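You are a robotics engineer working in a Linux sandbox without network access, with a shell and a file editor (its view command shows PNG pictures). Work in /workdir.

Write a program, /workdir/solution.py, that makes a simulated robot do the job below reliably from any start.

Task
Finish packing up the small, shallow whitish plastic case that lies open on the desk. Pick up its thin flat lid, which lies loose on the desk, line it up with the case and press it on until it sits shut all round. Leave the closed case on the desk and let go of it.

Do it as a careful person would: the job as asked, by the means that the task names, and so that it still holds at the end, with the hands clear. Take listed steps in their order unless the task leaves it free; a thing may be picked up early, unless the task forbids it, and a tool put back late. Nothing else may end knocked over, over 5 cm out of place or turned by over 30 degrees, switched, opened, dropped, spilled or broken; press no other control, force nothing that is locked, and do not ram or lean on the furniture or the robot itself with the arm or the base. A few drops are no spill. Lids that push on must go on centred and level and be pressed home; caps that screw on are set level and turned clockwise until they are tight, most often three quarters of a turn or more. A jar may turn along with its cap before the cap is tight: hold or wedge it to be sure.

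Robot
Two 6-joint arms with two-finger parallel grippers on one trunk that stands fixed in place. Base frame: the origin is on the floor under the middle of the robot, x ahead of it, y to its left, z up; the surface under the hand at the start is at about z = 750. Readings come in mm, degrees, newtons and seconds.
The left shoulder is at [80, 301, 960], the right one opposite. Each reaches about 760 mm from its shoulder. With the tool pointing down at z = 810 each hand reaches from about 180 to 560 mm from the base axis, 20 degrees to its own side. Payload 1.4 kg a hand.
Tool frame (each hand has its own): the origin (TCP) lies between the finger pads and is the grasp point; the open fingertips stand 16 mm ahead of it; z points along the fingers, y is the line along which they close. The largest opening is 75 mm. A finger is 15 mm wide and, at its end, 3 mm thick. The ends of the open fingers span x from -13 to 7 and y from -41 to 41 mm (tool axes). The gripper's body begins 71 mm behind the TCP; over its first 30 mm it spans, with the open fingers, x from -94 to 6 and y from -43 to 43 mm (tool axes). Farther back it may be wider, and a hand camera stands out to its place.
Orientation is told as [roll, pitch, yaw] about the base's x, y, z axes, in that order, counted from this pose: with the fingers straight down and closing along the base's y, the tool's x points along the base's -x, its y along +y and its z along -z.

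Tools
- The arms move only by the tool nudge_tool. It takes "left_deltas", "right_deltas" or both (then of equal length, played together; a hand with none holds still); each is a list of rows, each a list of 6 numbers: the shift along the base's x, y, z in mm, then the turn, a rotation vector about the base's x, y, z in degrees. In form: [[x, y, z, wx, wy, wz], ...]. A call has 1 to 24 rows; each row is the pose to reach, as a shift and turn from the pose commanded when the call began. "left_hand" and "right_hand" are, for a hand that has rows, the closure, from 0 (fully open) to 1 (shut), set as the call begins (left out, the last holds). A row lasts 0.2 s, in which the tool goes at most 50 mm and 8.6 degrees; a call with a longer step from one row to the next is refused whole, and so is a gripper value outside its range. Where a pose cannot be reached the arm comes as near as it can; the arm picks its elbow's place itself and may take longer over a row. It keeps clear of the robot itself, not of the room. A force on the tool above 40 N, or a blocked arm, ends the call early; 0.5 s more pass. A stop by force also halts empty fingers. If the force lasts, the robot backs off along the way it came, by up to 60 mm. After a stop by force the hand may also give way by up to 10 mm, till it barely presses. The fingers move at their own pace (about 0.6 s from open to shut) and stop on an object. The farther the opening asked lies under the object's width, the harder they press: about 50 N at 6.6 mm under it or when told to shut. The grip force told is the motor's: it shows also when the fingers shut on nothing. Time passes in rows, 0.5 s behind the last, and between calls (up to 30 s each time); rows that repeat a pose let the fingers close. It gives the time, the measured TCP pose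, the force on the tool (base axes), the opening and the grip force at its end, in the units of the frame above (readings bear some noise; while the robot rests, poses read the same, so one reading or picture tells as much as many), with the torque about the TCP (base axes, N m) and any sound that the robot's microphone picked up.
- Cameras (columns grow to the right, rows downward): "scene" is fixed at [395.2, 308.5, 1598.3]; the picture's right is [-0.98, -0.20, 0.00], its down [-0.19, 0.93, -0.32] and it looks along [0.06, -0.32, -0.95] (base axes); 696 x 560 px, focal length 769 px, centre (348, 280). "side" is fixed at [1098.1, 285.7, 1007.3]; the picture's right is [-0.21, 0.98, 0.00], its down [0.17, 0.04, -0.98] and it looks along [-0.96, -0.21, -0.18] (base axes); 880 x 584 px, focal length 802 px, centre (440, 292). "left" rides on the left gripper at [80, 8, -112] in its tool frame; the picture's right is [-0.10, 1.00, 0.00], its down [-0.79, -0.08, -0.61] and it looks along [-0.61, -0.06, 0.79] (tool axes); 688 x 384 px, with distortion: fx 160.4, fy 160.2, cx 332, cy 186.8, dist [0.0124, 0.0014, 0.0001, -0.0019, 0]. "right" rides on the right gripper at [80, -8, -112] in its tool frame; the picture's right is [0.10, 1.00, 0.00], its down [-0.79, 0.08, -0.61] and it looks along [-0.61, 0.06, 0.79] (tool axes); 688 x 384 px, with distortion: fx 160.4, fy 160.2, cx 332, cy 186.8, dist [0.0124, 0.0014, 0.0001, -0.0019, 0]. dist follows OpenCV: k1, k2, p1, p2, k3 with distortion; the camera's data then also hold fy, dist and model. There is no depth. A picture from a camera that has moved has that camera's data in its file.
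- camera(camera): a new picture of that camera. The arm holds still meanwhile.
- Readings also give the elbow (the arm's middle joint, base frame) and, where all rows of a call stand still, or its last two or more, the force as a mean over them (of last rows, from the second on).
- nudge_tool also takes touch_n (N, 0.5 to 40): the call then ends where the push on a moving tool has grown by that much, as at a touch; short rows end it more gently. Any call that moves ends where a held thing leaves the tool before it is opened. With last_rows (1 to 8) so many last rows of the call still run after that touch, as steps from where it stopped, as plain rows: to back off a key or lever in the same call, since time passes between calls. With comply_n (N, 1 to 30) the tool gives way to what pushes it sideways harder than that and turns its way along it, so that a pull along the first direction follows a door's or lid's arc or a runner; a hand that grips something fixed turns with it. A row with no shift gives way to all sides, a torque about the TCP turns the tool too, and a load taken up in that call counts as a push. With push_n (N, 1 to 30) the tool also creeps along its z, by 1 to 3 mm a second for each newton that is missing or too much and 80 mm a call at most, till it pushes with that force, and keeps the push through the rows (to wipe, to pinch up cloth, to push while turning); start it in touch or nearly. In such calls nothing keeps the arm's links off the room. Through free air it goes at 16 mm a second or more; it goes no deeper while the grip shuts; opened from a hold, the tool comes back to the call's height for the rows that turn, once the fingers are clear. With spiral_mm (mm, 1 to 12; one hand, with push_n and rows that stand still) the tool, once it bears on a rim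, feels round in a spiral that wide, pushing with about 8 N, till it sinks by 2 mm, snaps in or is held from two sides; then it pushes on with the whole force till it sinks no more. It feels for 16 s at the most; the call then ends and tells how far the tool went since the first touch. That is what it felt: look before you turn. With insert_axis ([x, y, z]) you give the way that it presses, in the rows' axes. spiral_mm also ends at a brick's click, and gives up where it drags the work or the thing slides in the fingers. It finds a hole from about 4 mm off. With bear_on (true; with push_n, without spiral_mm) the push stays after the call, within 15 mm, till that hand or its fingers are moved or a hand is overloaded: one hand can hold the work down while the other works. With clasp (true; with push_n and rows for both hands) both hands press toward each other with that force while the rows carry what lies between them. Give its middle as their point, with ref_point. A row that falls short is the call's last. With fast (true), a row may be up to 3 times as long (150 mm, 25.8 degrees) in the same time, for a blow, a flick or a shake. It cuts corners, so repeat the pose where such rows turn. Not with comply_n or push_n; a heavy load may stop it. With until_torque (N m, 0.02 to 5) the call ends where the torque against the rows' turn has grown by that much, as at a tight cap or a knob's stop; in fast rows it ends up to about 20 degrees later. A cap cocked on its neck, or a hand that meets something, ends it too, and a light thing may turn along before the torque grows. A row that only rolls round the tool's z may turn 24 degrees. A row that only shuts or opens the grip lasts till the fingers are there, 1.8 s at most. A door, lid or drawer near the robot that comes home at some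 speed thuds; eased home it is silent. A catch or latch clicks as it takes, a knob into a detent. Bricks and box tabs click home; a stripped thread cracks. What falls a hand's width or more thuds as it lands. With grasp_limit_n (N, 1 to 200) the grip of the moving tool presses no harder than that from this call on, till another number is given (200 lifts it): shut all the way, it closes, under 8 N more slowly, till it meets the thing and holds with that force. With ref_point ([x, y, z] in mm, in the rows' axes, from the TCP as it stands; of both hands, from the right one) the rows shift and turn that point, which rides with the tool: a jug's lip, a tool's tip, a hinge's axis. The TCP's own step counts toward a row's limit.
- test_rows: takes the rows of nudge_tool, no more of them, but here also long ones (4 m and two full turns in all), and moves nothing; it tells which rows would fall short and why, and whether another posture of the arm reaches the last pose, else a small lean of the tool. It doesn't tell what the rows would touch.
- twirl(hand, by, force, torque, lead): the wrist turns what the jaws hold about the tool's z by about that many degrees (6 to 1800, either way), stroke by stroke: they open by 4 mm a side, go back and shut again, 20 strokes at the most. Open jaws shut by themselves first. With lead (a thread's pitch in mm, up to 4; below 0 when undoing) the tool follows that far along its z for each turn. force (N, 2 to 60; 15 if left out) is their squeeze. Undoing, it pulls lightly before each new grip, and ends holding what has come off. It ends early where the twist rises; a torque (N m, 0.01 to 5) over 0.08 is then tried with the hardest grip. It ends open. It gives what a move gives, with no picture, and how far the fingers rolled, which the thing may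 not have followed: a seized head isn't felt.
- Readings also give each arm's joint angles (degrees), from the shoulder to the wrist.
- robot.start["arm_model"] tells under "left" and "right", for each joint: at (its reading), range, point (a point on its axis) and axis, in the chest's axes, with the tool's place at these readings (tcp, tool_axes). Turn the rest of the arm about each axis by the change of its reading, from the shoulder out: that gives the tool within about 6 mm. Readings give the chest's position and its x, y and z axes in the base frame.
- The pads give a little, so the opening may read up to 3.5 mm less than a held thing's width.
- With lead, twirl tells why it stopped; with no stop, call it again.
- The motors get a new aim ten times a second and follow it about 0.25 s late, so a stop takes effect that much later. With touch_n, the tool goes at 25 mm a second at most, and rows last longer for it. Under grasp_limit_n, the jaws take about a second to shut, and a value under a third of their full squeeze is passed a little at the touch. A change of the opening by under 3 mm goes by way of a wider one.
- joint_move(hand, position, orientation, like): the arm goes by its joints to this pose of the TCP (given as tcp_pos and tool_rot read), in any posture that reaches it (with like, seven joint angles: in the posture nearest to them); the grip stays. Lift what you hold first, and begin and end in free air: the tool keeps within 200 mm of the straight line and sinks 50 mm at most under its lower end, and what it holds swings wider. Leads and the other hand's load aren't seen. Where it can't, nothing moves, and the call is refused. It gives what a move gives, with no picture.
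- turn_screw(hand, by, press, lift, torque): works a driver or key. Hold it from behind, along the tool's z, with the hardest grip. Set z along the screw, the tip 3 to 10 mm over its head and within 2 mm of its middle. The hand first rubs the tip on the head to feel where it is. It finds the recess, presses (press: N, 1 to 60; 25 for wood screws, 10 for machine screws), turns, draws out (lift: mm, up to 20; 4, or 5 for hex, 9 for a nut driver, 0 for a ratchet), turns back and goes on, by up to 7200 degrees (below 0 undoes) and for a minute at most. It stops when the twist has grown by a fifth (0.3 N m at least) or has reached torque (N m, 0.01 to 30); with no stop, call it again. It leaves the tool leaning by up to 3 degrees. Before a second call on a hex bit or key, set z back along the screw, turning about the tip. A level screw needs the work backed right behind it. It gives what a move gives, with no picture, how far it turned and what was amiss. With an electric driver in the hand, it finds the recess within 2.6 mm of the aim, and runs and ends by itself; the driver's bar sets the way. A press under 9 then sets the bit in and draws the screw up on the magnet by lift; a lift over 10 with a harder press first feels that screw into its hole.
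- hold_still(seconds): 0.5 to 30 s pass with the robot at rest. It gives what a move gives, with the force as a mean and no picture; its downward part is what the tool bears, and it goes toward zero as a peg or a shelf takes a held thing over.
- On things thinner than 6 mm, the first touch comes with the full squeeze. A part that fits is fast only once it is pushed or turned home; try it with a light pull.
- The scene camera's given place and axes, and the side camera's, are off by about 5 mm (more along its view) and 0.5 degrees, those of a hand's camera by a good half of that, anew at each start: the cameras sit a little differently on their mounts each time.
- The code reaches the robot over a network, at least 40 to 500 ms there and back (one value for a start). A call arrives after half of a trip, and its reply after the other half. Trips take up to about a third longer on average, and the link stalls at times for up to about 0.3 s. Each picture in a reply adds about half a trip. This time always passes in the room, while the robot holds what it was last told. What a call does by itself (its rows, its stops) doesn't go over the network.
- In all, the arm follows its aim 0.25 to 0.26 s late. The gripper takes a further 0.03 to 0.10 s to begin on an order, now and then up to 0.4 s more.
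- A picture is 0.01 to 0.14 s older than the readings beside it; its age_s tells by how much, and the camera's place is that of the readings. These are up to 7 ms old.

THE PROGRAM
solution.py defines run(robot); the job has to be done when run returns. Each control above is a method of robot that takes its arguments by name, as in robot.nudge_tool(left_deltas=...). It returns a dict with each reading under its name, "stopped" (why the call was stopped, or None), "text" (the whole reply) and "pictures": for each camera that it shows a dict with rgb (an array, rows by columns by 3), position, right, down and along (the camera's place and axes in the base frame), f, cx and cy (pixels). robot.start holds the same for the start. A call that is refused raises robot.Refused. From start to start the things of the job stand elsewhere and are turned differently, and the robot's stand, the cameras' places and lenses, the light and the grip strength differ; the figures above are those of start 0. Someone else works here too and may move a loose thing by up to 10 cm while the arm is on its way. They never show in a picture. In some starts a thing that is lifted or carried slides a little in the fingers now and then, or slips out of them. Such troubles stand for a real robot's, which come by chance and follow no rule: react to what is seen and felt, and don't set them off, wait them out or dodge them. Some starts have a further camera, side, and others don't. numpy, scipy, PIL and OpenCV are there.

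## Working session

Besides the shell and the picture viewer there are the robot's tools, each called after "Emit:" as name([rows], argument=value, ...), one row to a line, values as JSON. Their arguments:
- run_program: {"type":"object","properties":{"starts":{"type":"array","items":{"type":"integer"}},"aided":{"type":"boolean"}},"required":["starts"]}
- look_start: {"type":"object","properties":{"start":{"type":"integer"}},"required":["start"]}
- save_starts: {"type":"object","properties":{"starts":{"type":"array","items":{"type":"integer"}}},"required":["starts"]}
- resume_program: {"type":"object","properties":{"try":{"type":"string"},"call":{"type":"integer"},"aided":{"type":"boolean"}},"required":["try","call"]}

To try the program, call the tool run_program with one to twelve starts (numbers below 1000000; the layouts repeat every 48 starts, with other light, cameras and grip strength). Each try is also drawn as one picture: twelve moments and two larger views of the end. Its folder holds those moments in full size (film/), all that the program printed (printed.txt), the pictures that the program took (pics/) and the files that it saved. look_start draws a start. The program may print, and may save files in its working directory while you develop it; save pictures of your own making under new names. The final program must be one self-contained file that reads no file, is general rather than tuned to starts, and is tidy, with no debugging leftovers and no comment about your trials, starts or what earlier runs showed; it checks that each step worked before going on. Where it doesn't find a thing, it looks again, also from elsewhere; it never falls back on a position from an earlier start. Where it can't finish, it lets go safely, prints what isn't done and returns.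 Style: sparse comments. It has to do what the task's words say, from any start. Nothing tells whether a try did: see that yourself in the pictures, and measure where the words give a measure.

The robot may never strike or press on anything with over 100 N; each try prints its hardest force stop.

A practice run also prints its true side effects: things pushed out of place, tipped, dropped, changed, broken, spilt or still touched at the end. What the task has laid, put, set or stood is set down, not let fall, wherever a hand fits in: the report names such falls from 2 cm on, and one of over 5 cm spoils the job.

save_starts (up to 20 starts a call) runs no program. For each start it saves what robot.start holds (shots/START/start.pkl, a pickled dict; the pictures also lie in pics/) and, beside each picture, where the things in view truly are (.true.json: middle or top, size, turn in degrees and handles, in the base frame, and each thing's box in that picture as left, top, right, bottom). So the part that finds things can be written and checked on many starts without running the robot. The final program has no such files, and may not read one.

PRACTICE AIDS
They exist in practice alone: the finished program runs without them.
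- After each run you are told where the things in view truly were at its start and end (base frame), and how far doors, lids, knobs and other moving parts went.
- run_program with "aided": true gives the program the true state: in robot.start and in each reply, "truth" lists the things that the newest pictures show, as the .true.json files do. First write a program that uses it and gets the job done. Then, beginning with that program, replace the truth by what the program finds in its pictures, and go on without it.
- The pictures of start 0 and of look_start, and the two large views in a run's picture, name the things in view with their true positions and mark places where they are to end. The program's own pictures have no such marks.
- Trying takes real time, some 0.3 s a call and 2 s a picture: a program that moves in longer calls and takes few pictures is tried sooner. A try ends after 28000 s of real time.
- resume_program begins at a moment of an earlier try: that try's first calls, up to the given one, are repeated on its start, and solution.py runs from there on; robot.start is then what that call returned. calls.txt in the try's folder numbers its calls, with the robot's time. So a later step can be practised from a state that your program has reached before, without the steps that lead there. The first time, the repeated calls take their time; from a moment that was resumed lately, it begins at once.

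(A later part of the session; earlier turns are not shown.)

```bash
cd /workdir && ls && wc -l p1.py p2.py p3.py && cat build.sh mk.sh sm.sh
```

```text
__pycache__
a.txt
b.txt
bak
build.sh
crops.py
dev.py
e1.py
e10.py
e11.py
e12.py
e13.py
e14.py
e15.py
e16.py
e2.py
e3.py
e4.py
e5.py
e6.py
e7.py
e8.py
e9.py
end.py
kin.py
lg.sh
lib0.py
lib1.py
mk.sh
mkdata.py
mont.py
ortho_t.py
ov.py
p1.py
p2.py
p3.py
pics
runs
scenes.pkl
shots
show.py
sm.sh
sol.py
solution.py
start0
t1.py
t10.py
t11.pkl
t11.py
t12.py
t2.py
t3.py
t4.py
t5.py
t6.py
t7.py
t8.py
t9.py
v
vis0.py
vp.py
vs.py
vw.py
  293 p1.py
  209 p2.py
  494 p3.py
  996 total
#!/bin/sh
cd /workdir
if [ "$1" = final ]; then cat p1.py p2.py p3.py | grep -v '#D$' > solution.py; else cat p1.py p2.py p3.py dev.py > solution.py; fi
cat p1.py p2.py p3.py | grep -v '#D$' > sol.py
#!/bin/sh
# usage: mk.sh eN.py : dev build whose run() is replaced by the experiment's
cd /workdir; cat p1.py p2.py p3.py $1 dev.py > solution.py
#!/bin/sh
# short summary of runs matching $1
for d in /workdir/runs/$1*; do echo "== $(basename $d)"; /workdir/lg.sh $(basename $d)/../$(basename $d) XXXX 2>/dev/null >/dev/null; cut -c1-190 $d/log.txt | sed 's/  */ /g; s/\[ /[/g; s/array//g' | grep -E "${2:-REL land|SNAP|SETBACK|relocate|direct|drag|ahead|!!|survey}" | grep -v "heard: snap"; done
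```

```bash
cd /workdir && cat p1.py p2.py
```

```text
"""Closes the small plastic case: brings it within easy reach, sets the lid on level and presses it home."""
import re
from collections import namedtuple

import cv2
import numpy as np
from scipy.ndimage import map_coordinates
from scipy.optimize import least_squares
from scipy.spatial.transform import Rotation
from scipy.special import ndtr

# Lengths are in mm, angles in degrees. A thing's pose is that of the middle of its top, x along its length.
Shape = namedtuple("Shape", "name length width height wall")
LID = Shape("lid", 60.0, 36.0, 5.0, 0.0)
CASE = Shape("case", 56.0, 34.0, 12.0, 2.0)
DESK = 750.0
UP = np.array([0.0, 0.0, 1.0])
ALL_YAWS = range(0, 180, 5)


class Setback(Exception):
    """A step did not work; the scene has to be looked at anew."""


# ---------------------------------------------------------------- geometry

def pose(p=(0, 0, 0), w=(0, 0, 0)):
    p, w = np.broadcast_arrays(np.asarray(p, float), np.asarray(w, float))
    T = np.zeros(p.shape[:-1] + (4, 4))
    T[..., :3, :3] = Rotation.from_rotvec(np.radians(w).reshape(-1, 3)).as_matrix().reshape(p.shape + (3,))
    T[..., :3, 3] = p
    T[..., 3, 3] = 1
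    return T


def vec(*parts):
    return np.stack(np.broadcast_arrays(*parts), -1).astype(float)


def grid(*axes):
    return vec(*np.meshgrid(*axes, indexing="ij")).reshape(-1, len(axes))


def place(T):
    return T[..., :3, 3]


def turn(T):
    R = T[..., :3, :3]
    return np.degrees(Rotation.from_matrix(R.reshape(-1, 3, 3)).as_rotvec()).reshape(R.shape[:-1])


def heading(T):
    return np.degrees(np.arctan2(T[..., 1, 0], T[..., 0, 0]))


def wrap(angle, period=360):
    return (angle + period / 2) % period - period / 2


def apart(A, B):
    return np.linalg.norm((place(A) - place(B))[..., :2], axis=-1)


def apply(T, points):
    return points @ np.swapaxes(T[..., :3, :3], -1, -2) + T[..., None, :3, 3]


def between(A, B):
    """Shift and rotation vector, in the base's axes, that lead from A to B."""
    return np.concatenate([place(B) - place(A), turn(B @ np.linalg.inv(A))], -1)


def moved(T, step):
    step = np.asarray(step, float)
    out = pose(w=step[..., 3:]) @ T
    out[..., :3, 3] = place(T) + step[..., :3]
    return out


def raised(T, height):
    return pose(vec(0, 0, height)) @ T


def lying(shape, x, y, yaw):
    return pose(vec(x, y, DESK + shape.height), vec(0, 0, yaw))


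def flat(shape, T):
    return lying(shape, *place(T)[:2], heading(T))


def slope(T):
    return np.degrees(np.arccos(np.clip(T[..., 2, 2], -1, 1)))


def corners(shape, margin=0.0):
    x, y = shape.length / 2 + margin, shape.width / 2 + margin
    return grid([-x, x], [-y, y], [0, -shape.height])


def outline(shape, step=4):
    """Points round the top (along the middle of the rim, if there is one) and their outward normals."""
    points, normals = [], []
    for normal in vec([1, -1, 0, 0], [0, 0, 1, -1], 0):
        size, run = (shape.length, shape.width) if normal[0] else (shape.width, shape.length)
        count = int((run - 2 * shape.wall - 3) // step)
        for s in (np.arange(count) - (count - 1) / 2) * step:
            points.append(normal * (size - shape.wall) / 2 + np.cross(UP, normal) * s)
            normals.append(normal)
    return np.array(points), np.array(normals)


# ---------------------------------------------------------------- vision

def contrast(shape, inside, middle, outside, from_outside):
    """About 1 on a rim that is brighter than the wall in view, or on a bright plate's edge; else 0 or less."""
    bright, dark = (middle, outside if from_outside else inside) if shape.wall else (inside, outside)
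    return np.tanh((bright - dark) / (0.06 * (bright + dark) + 3))


class View:
    def __init__(self, picture, correction=np.eye(4)):
        self.rgb = picture["rgb"].astype(np.float32)
        self.white = np.maximum(1.3 * self.rgb[..., 2] - 0.3 * self.rgb[..., 0], 0)
        axes = np.array([picture["right"], picture["down"], picture["along"]]).T
        self.pose = correction @ pose(picture["position"], turn(axes))
        self.focal = np.array([picture["f"], picture.get("fy", picture["f"])])
        self.centre = np.array([picture["cx"], picture["cy"]])
        self.dist = picture.get("dist", np.zeros(5))

    def project(self, points):
        q = (points - place(self.pose)) @ self.pose[:3, :3]
        x, y = (np.clip(q[..., i] / np.maximum(q[..., 2], 1e-3), -5, 5) for i in (0, 1))
        k1, k2, p1, p2, k3 = self.dist
        r = x * x + y * y
        return self.centre + self.focal * vec(x * k + 2 * p1 * x * y + p2 * (r + 2 * x * x),
                                              y * k + p1 * (r + 2 * y * y) + 2 * p2 * x * y)

    def sample(self, points, image):
        uv = self.project(points).astype(np.float32)
        return cv2.remap(image, uv[..., 0], uv[..., 1], cv2.INTER_LINEAR)

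    def uncovered(self, points, covers):
        seen = np.ones(len(points), bool)
        for cover in covers:
            hull = cv2.convexHull(self.project(cover).astype(np.float32))
            seen &= [cv2.pointPolygonTest(hull, tuple(uv), True) < -3 for uv in self.project(points).tolist()]
        return seen

    def sweep(self, shape, frame, radius, yaws=ALL_YAWS, count=1):
        """The likeliest poses of the shape in the frame's x-y plane, with their merits up to 1."""
        half = int(radius + shape.length * 0.6)
        span = np.arange(-half, half + 1.0)
        plan = self.sample(apply(frame, vec(span, span[:, None], 0)), self.white)
        beyond = np.hypot(span, span[:, None]) > radius
        reach = 3 if shape.wall else 2
        found = []
        for yaw in yaws:
            turned = cv2.warpAffine(plan, cv2.getRotationMatrix2D((half, half), float(yaw), 1), plan.shape)
            eye = place(np.linalg.inv(frame @ pose(w=UP * yaw)) @ self.pose)
            total, worst = 0, 1
            for axis, size, run in ((1, shape.length, shape.width), (0, shape.width, shape.length)):
                order = 1 if axis else -1
                along, across = (1, int(run) - 7)[::order], (3, 1)[::order]
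                image = cv2.blur(turned, across)
                for sign in (1, -1):
                    inside, outside = np.roll(image, sign * reach, axis), np.roll(image, -sign * reach, axis)
                    edge = cv2.blur(contrast(shape, inside, image, outside, sign * eye[1 - axis] > size / 2), along)
                    edge = cv2.dilate(edge, np.ones(across[::-1], np.uint8))
                    edge = np.roll(edge, -sign * int((size - shape.wall) / 2), axis)
                    total, worst = total + edge, np.minimum(worst, edge)
            merit = (total / 4 + worst) / 2
            merit[beyond] = -1
            for _ in range(count):
                _, best, _, (u, v) = cv2.minMaxLoc(cv2.GaussianBlur(merit, (3, 3), 0.5))
                cv2.circle(merit, (u, v), 20, -1, -1)
                found.append((best, frame @ pose(w=UP * yaw) @ pose([u - half, v - half, 0])))
        kept = []
        for merit, T in sorted(found, key=lambda f: -f[0]):
            if all(apart(T, other) > 20 for _, other in kept):
                kept.append((merit, T))
        return kept[:count]

    def sweeps(self, shape, frames, radius, yaws=range(-12, 13, 4)):
        return sorted((self.sweep(shape, frame, radius, yaws)[0] for frame in frames), key=lambda f: -f[0])

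    def edges(self, shape, T, points, normals, reach):
        """Where the outline really runs near the points: pixels, unit normals and weights."""
        uv = self.project(apply(T, points))
        along = self.project(apply(T, points + np.cross(UP, normals))) - uv
        across = along[:, ::-1] * [1, -1] / np.linalg.norm(along, axis=1, keepdims=True)
        scale = ((self.project(apply(T, points + normals)) - uv) * across).sum(1)
        across *= np.sign(scale)[:, None]
        offsets = np.arange(-reach - 3, reach + 3.01, 0.1)
        at = (uv[:, None, None] + offsets[:, None, None] * across[:, None, None]
              + np.linspace(-1.5, 1.5, 4)[:, None] * along[:, None, None])
        profiles = map_coordinates(self.white, [at[..., 1], at[..., 0]], order=3, mode="nearest").mean(2)
        windows = np.lib.stride_tricks.sliding_window_view(profiles, 61, axis=1)
        d = np.linspace(-3, 3, 61)
        shifts, weights = [], []
        facing_eye = ((place(np.linalg.inv(T) @ self.pose) - points) * normals).sum(1) > 0
        for window, px, from_outside in zip(windows, np.abs(scale), facing_eye):
            if shape.wall:
                a, b = ndtr((d + px * shape.wall / 2) / 0.8), ndtr((d - px * shape.wall / 2) / 0.8)
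                basis = vec(1 - a, a - b, b)
                levels = window @ np.linalg.pinv(basis).T
                ridge = a - b - (a - b).mean()
                first = max(0, (window @ ridge).argmax() - 10)
                best = first + ((window - levels @ basis.T) ** 2).sum(1)[first:first + 21].argmin()
                levels = levels[best]
            else:
                best = (window[:, 25] - window[:, 35]).argmax()
                levels = window[best, [15, 30, 45]]
            shifts.append(offsets[best + 30])
            weights.append(np.clip(contrast(shape, *np.maximum(levels, 0), from_outside), 0, 1))
        return uv + np.array(shifts)[:, None] * across, across, np.array(weights)

    def fit(self, shape, start, spread, prior=None, covers=(), reaches=(3, 2, 1.5, 1)):
        """Refines a pose; spread tells how far it may lie from the prior, in the thing's own axes."""
        prior = start if prior is None else prior
        every, outward = outline(shape)
        offset = np.linalg.inv(prior) @ start
        x = np.r_[place(offset), turn(offset)]
        for reach in reaches:
            T = prior @ pose(x[:3], x[3:])
            seen = self.uncovered(apply(T, every), covers)
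            if seen.sum() < 6:
                return T, 0.0
            pixels, across, weights = self.edges(shape, T, every[seen], outward[seen], reach)

            def misfit(x):
                error = self.project(apply(prior @ pose(x[:3], x[3:]), every[seen])) - pixels
                return (error * across).sum(1)

            x = x + least_squares(lambda dx: np.r_[misfit(x + dx) * weights, 0.3 * (x + dx) / spread], np.zeros(6),
                                  loss="soft_l1", f_scale=0.3, ftol=1e-4).x
        return prior @ pose(x[:3], x[3:]), float(np.mean(weights * (np.abs(misfit(x)) < 0.7)))

    def unevenness(self, T):
        """How far the brightness within a lid's outline departs from smooth shading."""
        x, y = np.meshgrid(np.arange(-26.0, 27), np.arange(-14.0, 15))
        patch = self.sample(apply(T, vec(x, y, 0)), self.white)
        smooth = vec(1, x, y, x * x, x * y, y * y)
        rest = patch - smooth @ np.linalg.lstsq(smooth.reshape(-1, 6), patch.ravel(), rcond=None)[0]
        return cv2.GaussianBlur(rest, (0, 0), 0.8).std() / (patch.mean() + 1)

    def things(self, frame, radius):
        """The lid and the open case, as far as they show within radius of the frame."""
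        found = {}
        for merit, T in self.sweep(LID, frame, radius, count=4):
            if merit > 0.8:
                rim, case = self.sweep(CASE, raised(T, CASE.height - LID.height), 16, range(-6, 7, 3))[0]
                if rim + 8 * min(self.unevenness(T), 0.04) > 0.72:
                    found.setdefault(CASE, case)
                elif merit > 0.88:
                    found.setdefault(LID, T)
        return found


class DeskMap:
    """How much room there is at each place of the desk, told by its colour in the scene picture."""
    CELL = 2.0

    def __init__(self, view, things):
        self.origin = np.array([150.0, -450.0])
        self.things = things
        self.cells = vec(*np.meshgrid(np.arange(150, 900, self.CELL), np.arange(-450, 450, self.CELL),
                                      indexing="ij"), DESK)
        r, g, b = np.log(cv2.GaussianBlur(view.sample(self.cells, view.rgb), (0, 0), 2) + 8).transpose(2, 0, 1)
        colour = vec(r - b, g - (r + b) / 2, (r + g + b) / 3)
        nearest = np.min([np.linalg.norm(self.cells - place(T), axis=-1) for T in things.values()], 0)
        shown = view.sample(self.cells, np.ones_like(view.white)) > 0.99
        ring = shown & (nearest > 45) & (nearest < 75)
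        usual = np.median(colour[ring if ring.any() else shown], 0)
        bare = (np.abs(colour - usual) < [0.11, 0.035, 0.6]).all(-1).astype(np.uint8)
        _, labels = cv2.connectedComponents(cv2.medianBlur(bare, 7))
        self.bare = labels == 1 + np.bincount(labels.ravel(), minlength=2)[1:].argmax()
        hull = cv2.fillConvexPoly(np.zeros_like(bare), cv2.convexHull(np.argwhere(self.bare)[:, ::-1]), 1)
        self.desk = cv2.erode(hull, np.ones((9, 9), np.uint8)) > 0

    def distance(self, points, ignored, edge_too):
        """From the points to the nearest thing on the desk but the ignored ones, or to the desk's edge."""
        blocked = self.desk & ~self.bare
        for shape in ignored:
            local = apply(np.linalg.inv(self.things[shape]), self.cells)
            blocked &= (np.abs(local[..., :2]) > [shape.length / 2 + 14, shape.width / 2 + 14]).any(-1)
        if edge_too:
            blocked |= ~self.desk
        room = cv2.distanceTransform((~blocked).astype(np.uint8), cv2.DIST_L2, 5) * self.CELL
        index = np.moveaxis((points[..., :2] - self.origin) / self.CELL, -1, 0)
        return map_coordinates(room, index.reshape(2, -1), order=0, mode="nearest").reshape(index.shape[1:])


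# ---------------------------------------------------------------- arms

TIP = np.array([5.0, 0.0, 16.0])
FINGERS_DOWN = pose(w=(0, 180, 0))
WIDEST = 75.0
JOINT_STIFFNESS = np.array([80.0, 80.0, 80.0, 10.0, 10.0, 10.0])  # N m / rad
JOINT_FRICTION = np.array([0.2, 0.75, 0.35, 0.35, 0.3, 0.3])  # how far each joint trails its command
LEAST_ELBOW_BEND = 28.0


def aim(azimuth, tilt, roll=0):
    """Hand turned to the azimuth, its fingers leaning that way by tilt."""
    return pose(w=vec(0, 0, azimuth)) @ pose(w=vec(0, -tilt, 0)) @ pose(w=vec(0, 0, roll)) @ FINGERS_DOWN


def line(poses, pace):
    rows = poses[:1]
    for goal in poses[1:]:
        step = between(rows[-1], goal)
        count = int(max(np.linalg.norm(step[:3]) / pace, np.linalg.norm(step[3:]) / min(6, pace / 1.5))) + 1
        rows += list(moved(rows[-1], np.linspace(0, 1, count + 1)[1:, None] * step))
    return np.array(rows)


class Link:
    def __init__(self, robot):
        self.robot = robot
        self.state = robot.start
        self.snapped = False

    def call(self, name, **arguments):
        try:
            reply = getattr(self.robot, name)(**arguments)
        except self.robot.Refused as refusal:
            raise Setback(f"{name} was refused: {refusal}")
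        self.state = {**self.state, **reply}
        for sound in re.findall("snap|pop", str(reply.get("heard"))):
            self.snapped = sound == "snap"
        dbg_call(name, arguments, self.state)  #D
        return reply


class Arm:
    """Hand poses are those of the point between the fingertips, corrected by what the hand's camera saw."""

    def __init__(self, link, side):
        self.link, self.side = link, side
        model = link.state["arm_model"][side]
        chest = pose(link.state["chest position"], turn(np.array(link.state["chest axes"]).T))
        self.used = np.linalg.norm(model["axis"], axis=1) > 0.5
        self.axes = np.array(model["axis"])[self.used] @ chest[:3, :3].T
        self.axes /= np.linalg.norm(self.axes, axis=1, keepdims=True)
        self.pivots = apply(chest, np.array(model["point"])[self.used])
        self.zero = np.array(model["at"])[self.used]
        self.limits = np.array(model["range"])[self.used].T + [[2], [-2]]
        self.limits[0, 2] = LEAST_ELBOW_BEND
        self.home = chest @ pose(model["tcp"], turn(np.array(model["tool_axes"]).T)) @ pose(TIP)
        outward = 35 if side == "left" else -35
        self.rest = pose([*self.pivots[0, :2], DESK + 190], UP * outward) @ pose([260, 0, 0]) @ aim(0, 5)
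        self.command = self.reading
        self.lean = np.eye(4)
        self.rise = 0.0

    def read(self, name):
        return self.link.state[f"{self.side}_{name}"]

    @property
    def reading(self):
        angles = Rotation.from_euler("xyz", self.read("tool_rot"), degrees=True).as_rotvec()
        return pose(self.read("tcp_pos"), np.degrees(angles)) @ FINGERS_DOWN @ pose(TIP)

    @property
    def hand(self):
        return raised(self.reading, self.rise) @ self.lean

    def as_read(self, T):
        return raised(T, -self.rise) @ np.linalg.inv(self.lean)

    def view(self):
        picture = self.link.call("camera", camera=self.side)["pictures"][self.side]
        return View(picture, self.hand @ np.linalg.inv(self.reading))

    def learn(self, shape, seen):
        """Corrects the hand's pose so that the thing seen lies level on the desk, and returns its pose."""
        hand = self.hand
        relative = np.linalg.inv(hand) @ seen
        axis = np.cross(seen[:3, 2], UP)
        hand = moved(hand, np.r_[0, 0, 0, np.degrees(axis)])
        self.lean = pose(w=turn(np.linalg.inv(self.reading) @ hand))
        self.rise += DESK + shape.height - place(hand @ relative)[2]
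        return self.hand @ relative

    def forward(self, q):
        T, axes, pivots = np.broadcast_to(np.eye(4), q.shape[:-1] + (4, 4)), [], []
        for axis, pivot, angle in zip(self.axes, self.pivots, np.moveaxis(q - self.zero, -1, 0)):
            axes.append(T[..., :3, :3] @ axis)
            pivots.append(T[..., :3, :3] @ pivot + place(T))
            T = T @ pose(pivot, axis * angle[..., None]) @ pose(-pivot)
        T, axes = T @ self.home, np.stack(axes, -2)
        return T, np.cross(axes, place(T)[..., None, :] - np.stack(pivots, -2)), axes

    def inverse(self, T, rounds=60):
        q = np.zeros(T.shape[:-2] + (6,)) + self.zero
        for _ in range(rounds):
            at, shifts, axes = self.forward(q)
            error = between(at, T) * np.repeat([1, np.radians(200)], 3)
            if np.abs(error).max() < 0.01:
                break
            J = np.concatenate([shifts, 200 * axes], -1)
            step = np.degrees(np.linalg.solve(J @ np.swapaxes(J, -1, -2) + 100 * np.eye(6), J @ error[..., None]))[..., 0]
            step /= np.maximum(1, np.abs(step).max(-1, keepdims=True) / 20)
            q = np.clip(q + step, *self.limits)
        return q, np.linalg.norm(error, axis=-1)

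    def bearing(self, T):
        x, y, _ = np.moveaxis(place(T) - self.pivots[0], -1, 0)
        return np.degrees(np.arctan2(y, x))

    def askew(self, T):
        """Angle between the way the hand faces and the arm's own direction."""
        return np.abs(wrap(np.degrees(np.arctan2(-T[..., 0, 1], T[..., 1, 1])) - self.bearing(T)))

    def outward(self, T, distance):
        return pose(place(pose(w=vec(0, 0, self.bearing(T))) @ pose([distance, 0, 0]))) @ T

    def reaches(self, T, margin, most_askew=100):
        fits = np.array(self.askew(T) < most_askew)
        if fits.any():
            fits[fits] = self.inverse(self.outward(self.as_read(T), margin)[fits], 20)[1] < 1
        return fits

    def play(self, rows, opening=None, **options):
        if opening is not None:
            options[f"{self.side}_hand"] = float(np.clip(1 - opening / WIDEST, 0, 1))
        q, errors = self.inverse(np.array(rows))
        if errors.max() > 30:
            raise Setback(f"the {self.side} arm does not reach")
        rows = self.forward(q)[0]
        for first in range(0, len(rows), 24):
            part = rows[first:first + 24]
            options[f"{self.side}_deltas"] = between(self.command @ pose(-TIP), part @ pose(-TIP)).tolist()
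            reply = self.link.call("nudge_tool", **options)
            self.command = part[-1]
            dbg_arm(self)  #D
            if reply["stopped"]:
                self.command = self.reading
                raise Setback(f"the {self.side} arm was stopped: {reply['stopped']}")

    def move(self, *targets):
        rows = list(line([self.command, *map(self.as_read, targets)], 25))
        self.play(rows[1:] + rows[-1:])

    def guide(self, *targets, pace=8, push=0.0):
        """An exact move: the command leads each joint by its friction, and by enough to push straight down."""
        q = self.inverse(line([self.reading, *map(self.as_read, targets)], pace))[0]
        lead = self.inverse(self.command)[0] - q[0]
        rows = []
        for at, step in zip(q[1:], np.diff(q, axis=0)):
            lead = np.clip(np.clip(lead, -JOINT_FRICTION, JOINT_FRICTION) + 6 * step, -JOINT_FRICTION, JOINT_FRICTION)
            rows.append(self.forward(at + lead + self.windup(at, push))[0])
        self.play(rows + rows[-1:])

    def touch_down(self, target):
        """Lowers the hand until something holds it up, and tells how far above the target that is."""
        for depth in (6, 12, 18):
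            self.guide(raised(target, -depth), pace=5)
            height = place(self.hand)[2] - place(target)[2]
            if height > 3 - depth:
                break
        return height

    def windup(self, q, force):
        return np.degrees(self.forward(q)[1] @ (-force * UP) / 1000 / JOINT_STIFFNESS)

    def push_down(self, touching, force):
        q = self.inverse(touching)[0]
        self.move_joints(q + self.windup(q, force), least=5)

    def move_joints(self, q, least=1, **options):
        start = self.inverse(self.command)[0]
        path = self.forward(np.linspace(start, q, 21))[0]
        steps = between(path[:-1], path[1:])
        busiest = max(np.linalg.norm(steps[:, :3], axis=1).max() / 40, np.linalg.norm(steps[:, 3:], axis=1).max() / 7)
        rows = list(self.forward(np.linspace(start, q, max(least, int(20 * busiest) + 1) + 1)[1:])[0])
        self.play(rows + rows[-1:], **options)

    def aloft(self, T):
        height = max(0, DESK + 115 - place(T)[2])
        return self.outward(raised(T, height), -0.5 * height)

    def travel(self, target, **options):
        """A long move with an empty hand, well above the desk."""
        if place(self.hand)[2] < DESK + 100:
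            self.move(self.aloft(self.hand))
        self.move_joints(self.inverse(self.as_read(self.aloft(target)))[0], **options)
        if place(target)[2] < DESK + 115:
            self.move(target)

    def park(self):
        if np.linalg.norm(between(self.command, self.as_read(self.rest))) > 15:
            self.travel(self.rest)
        if np.linalg.norm(between(self.command, self.reading)) > 9:
            self.command = self.reading
            self.move(self.rest)

    def set_fingers(self, opening, **options):
        self.play([self.command] * 3, opening, **options)
```

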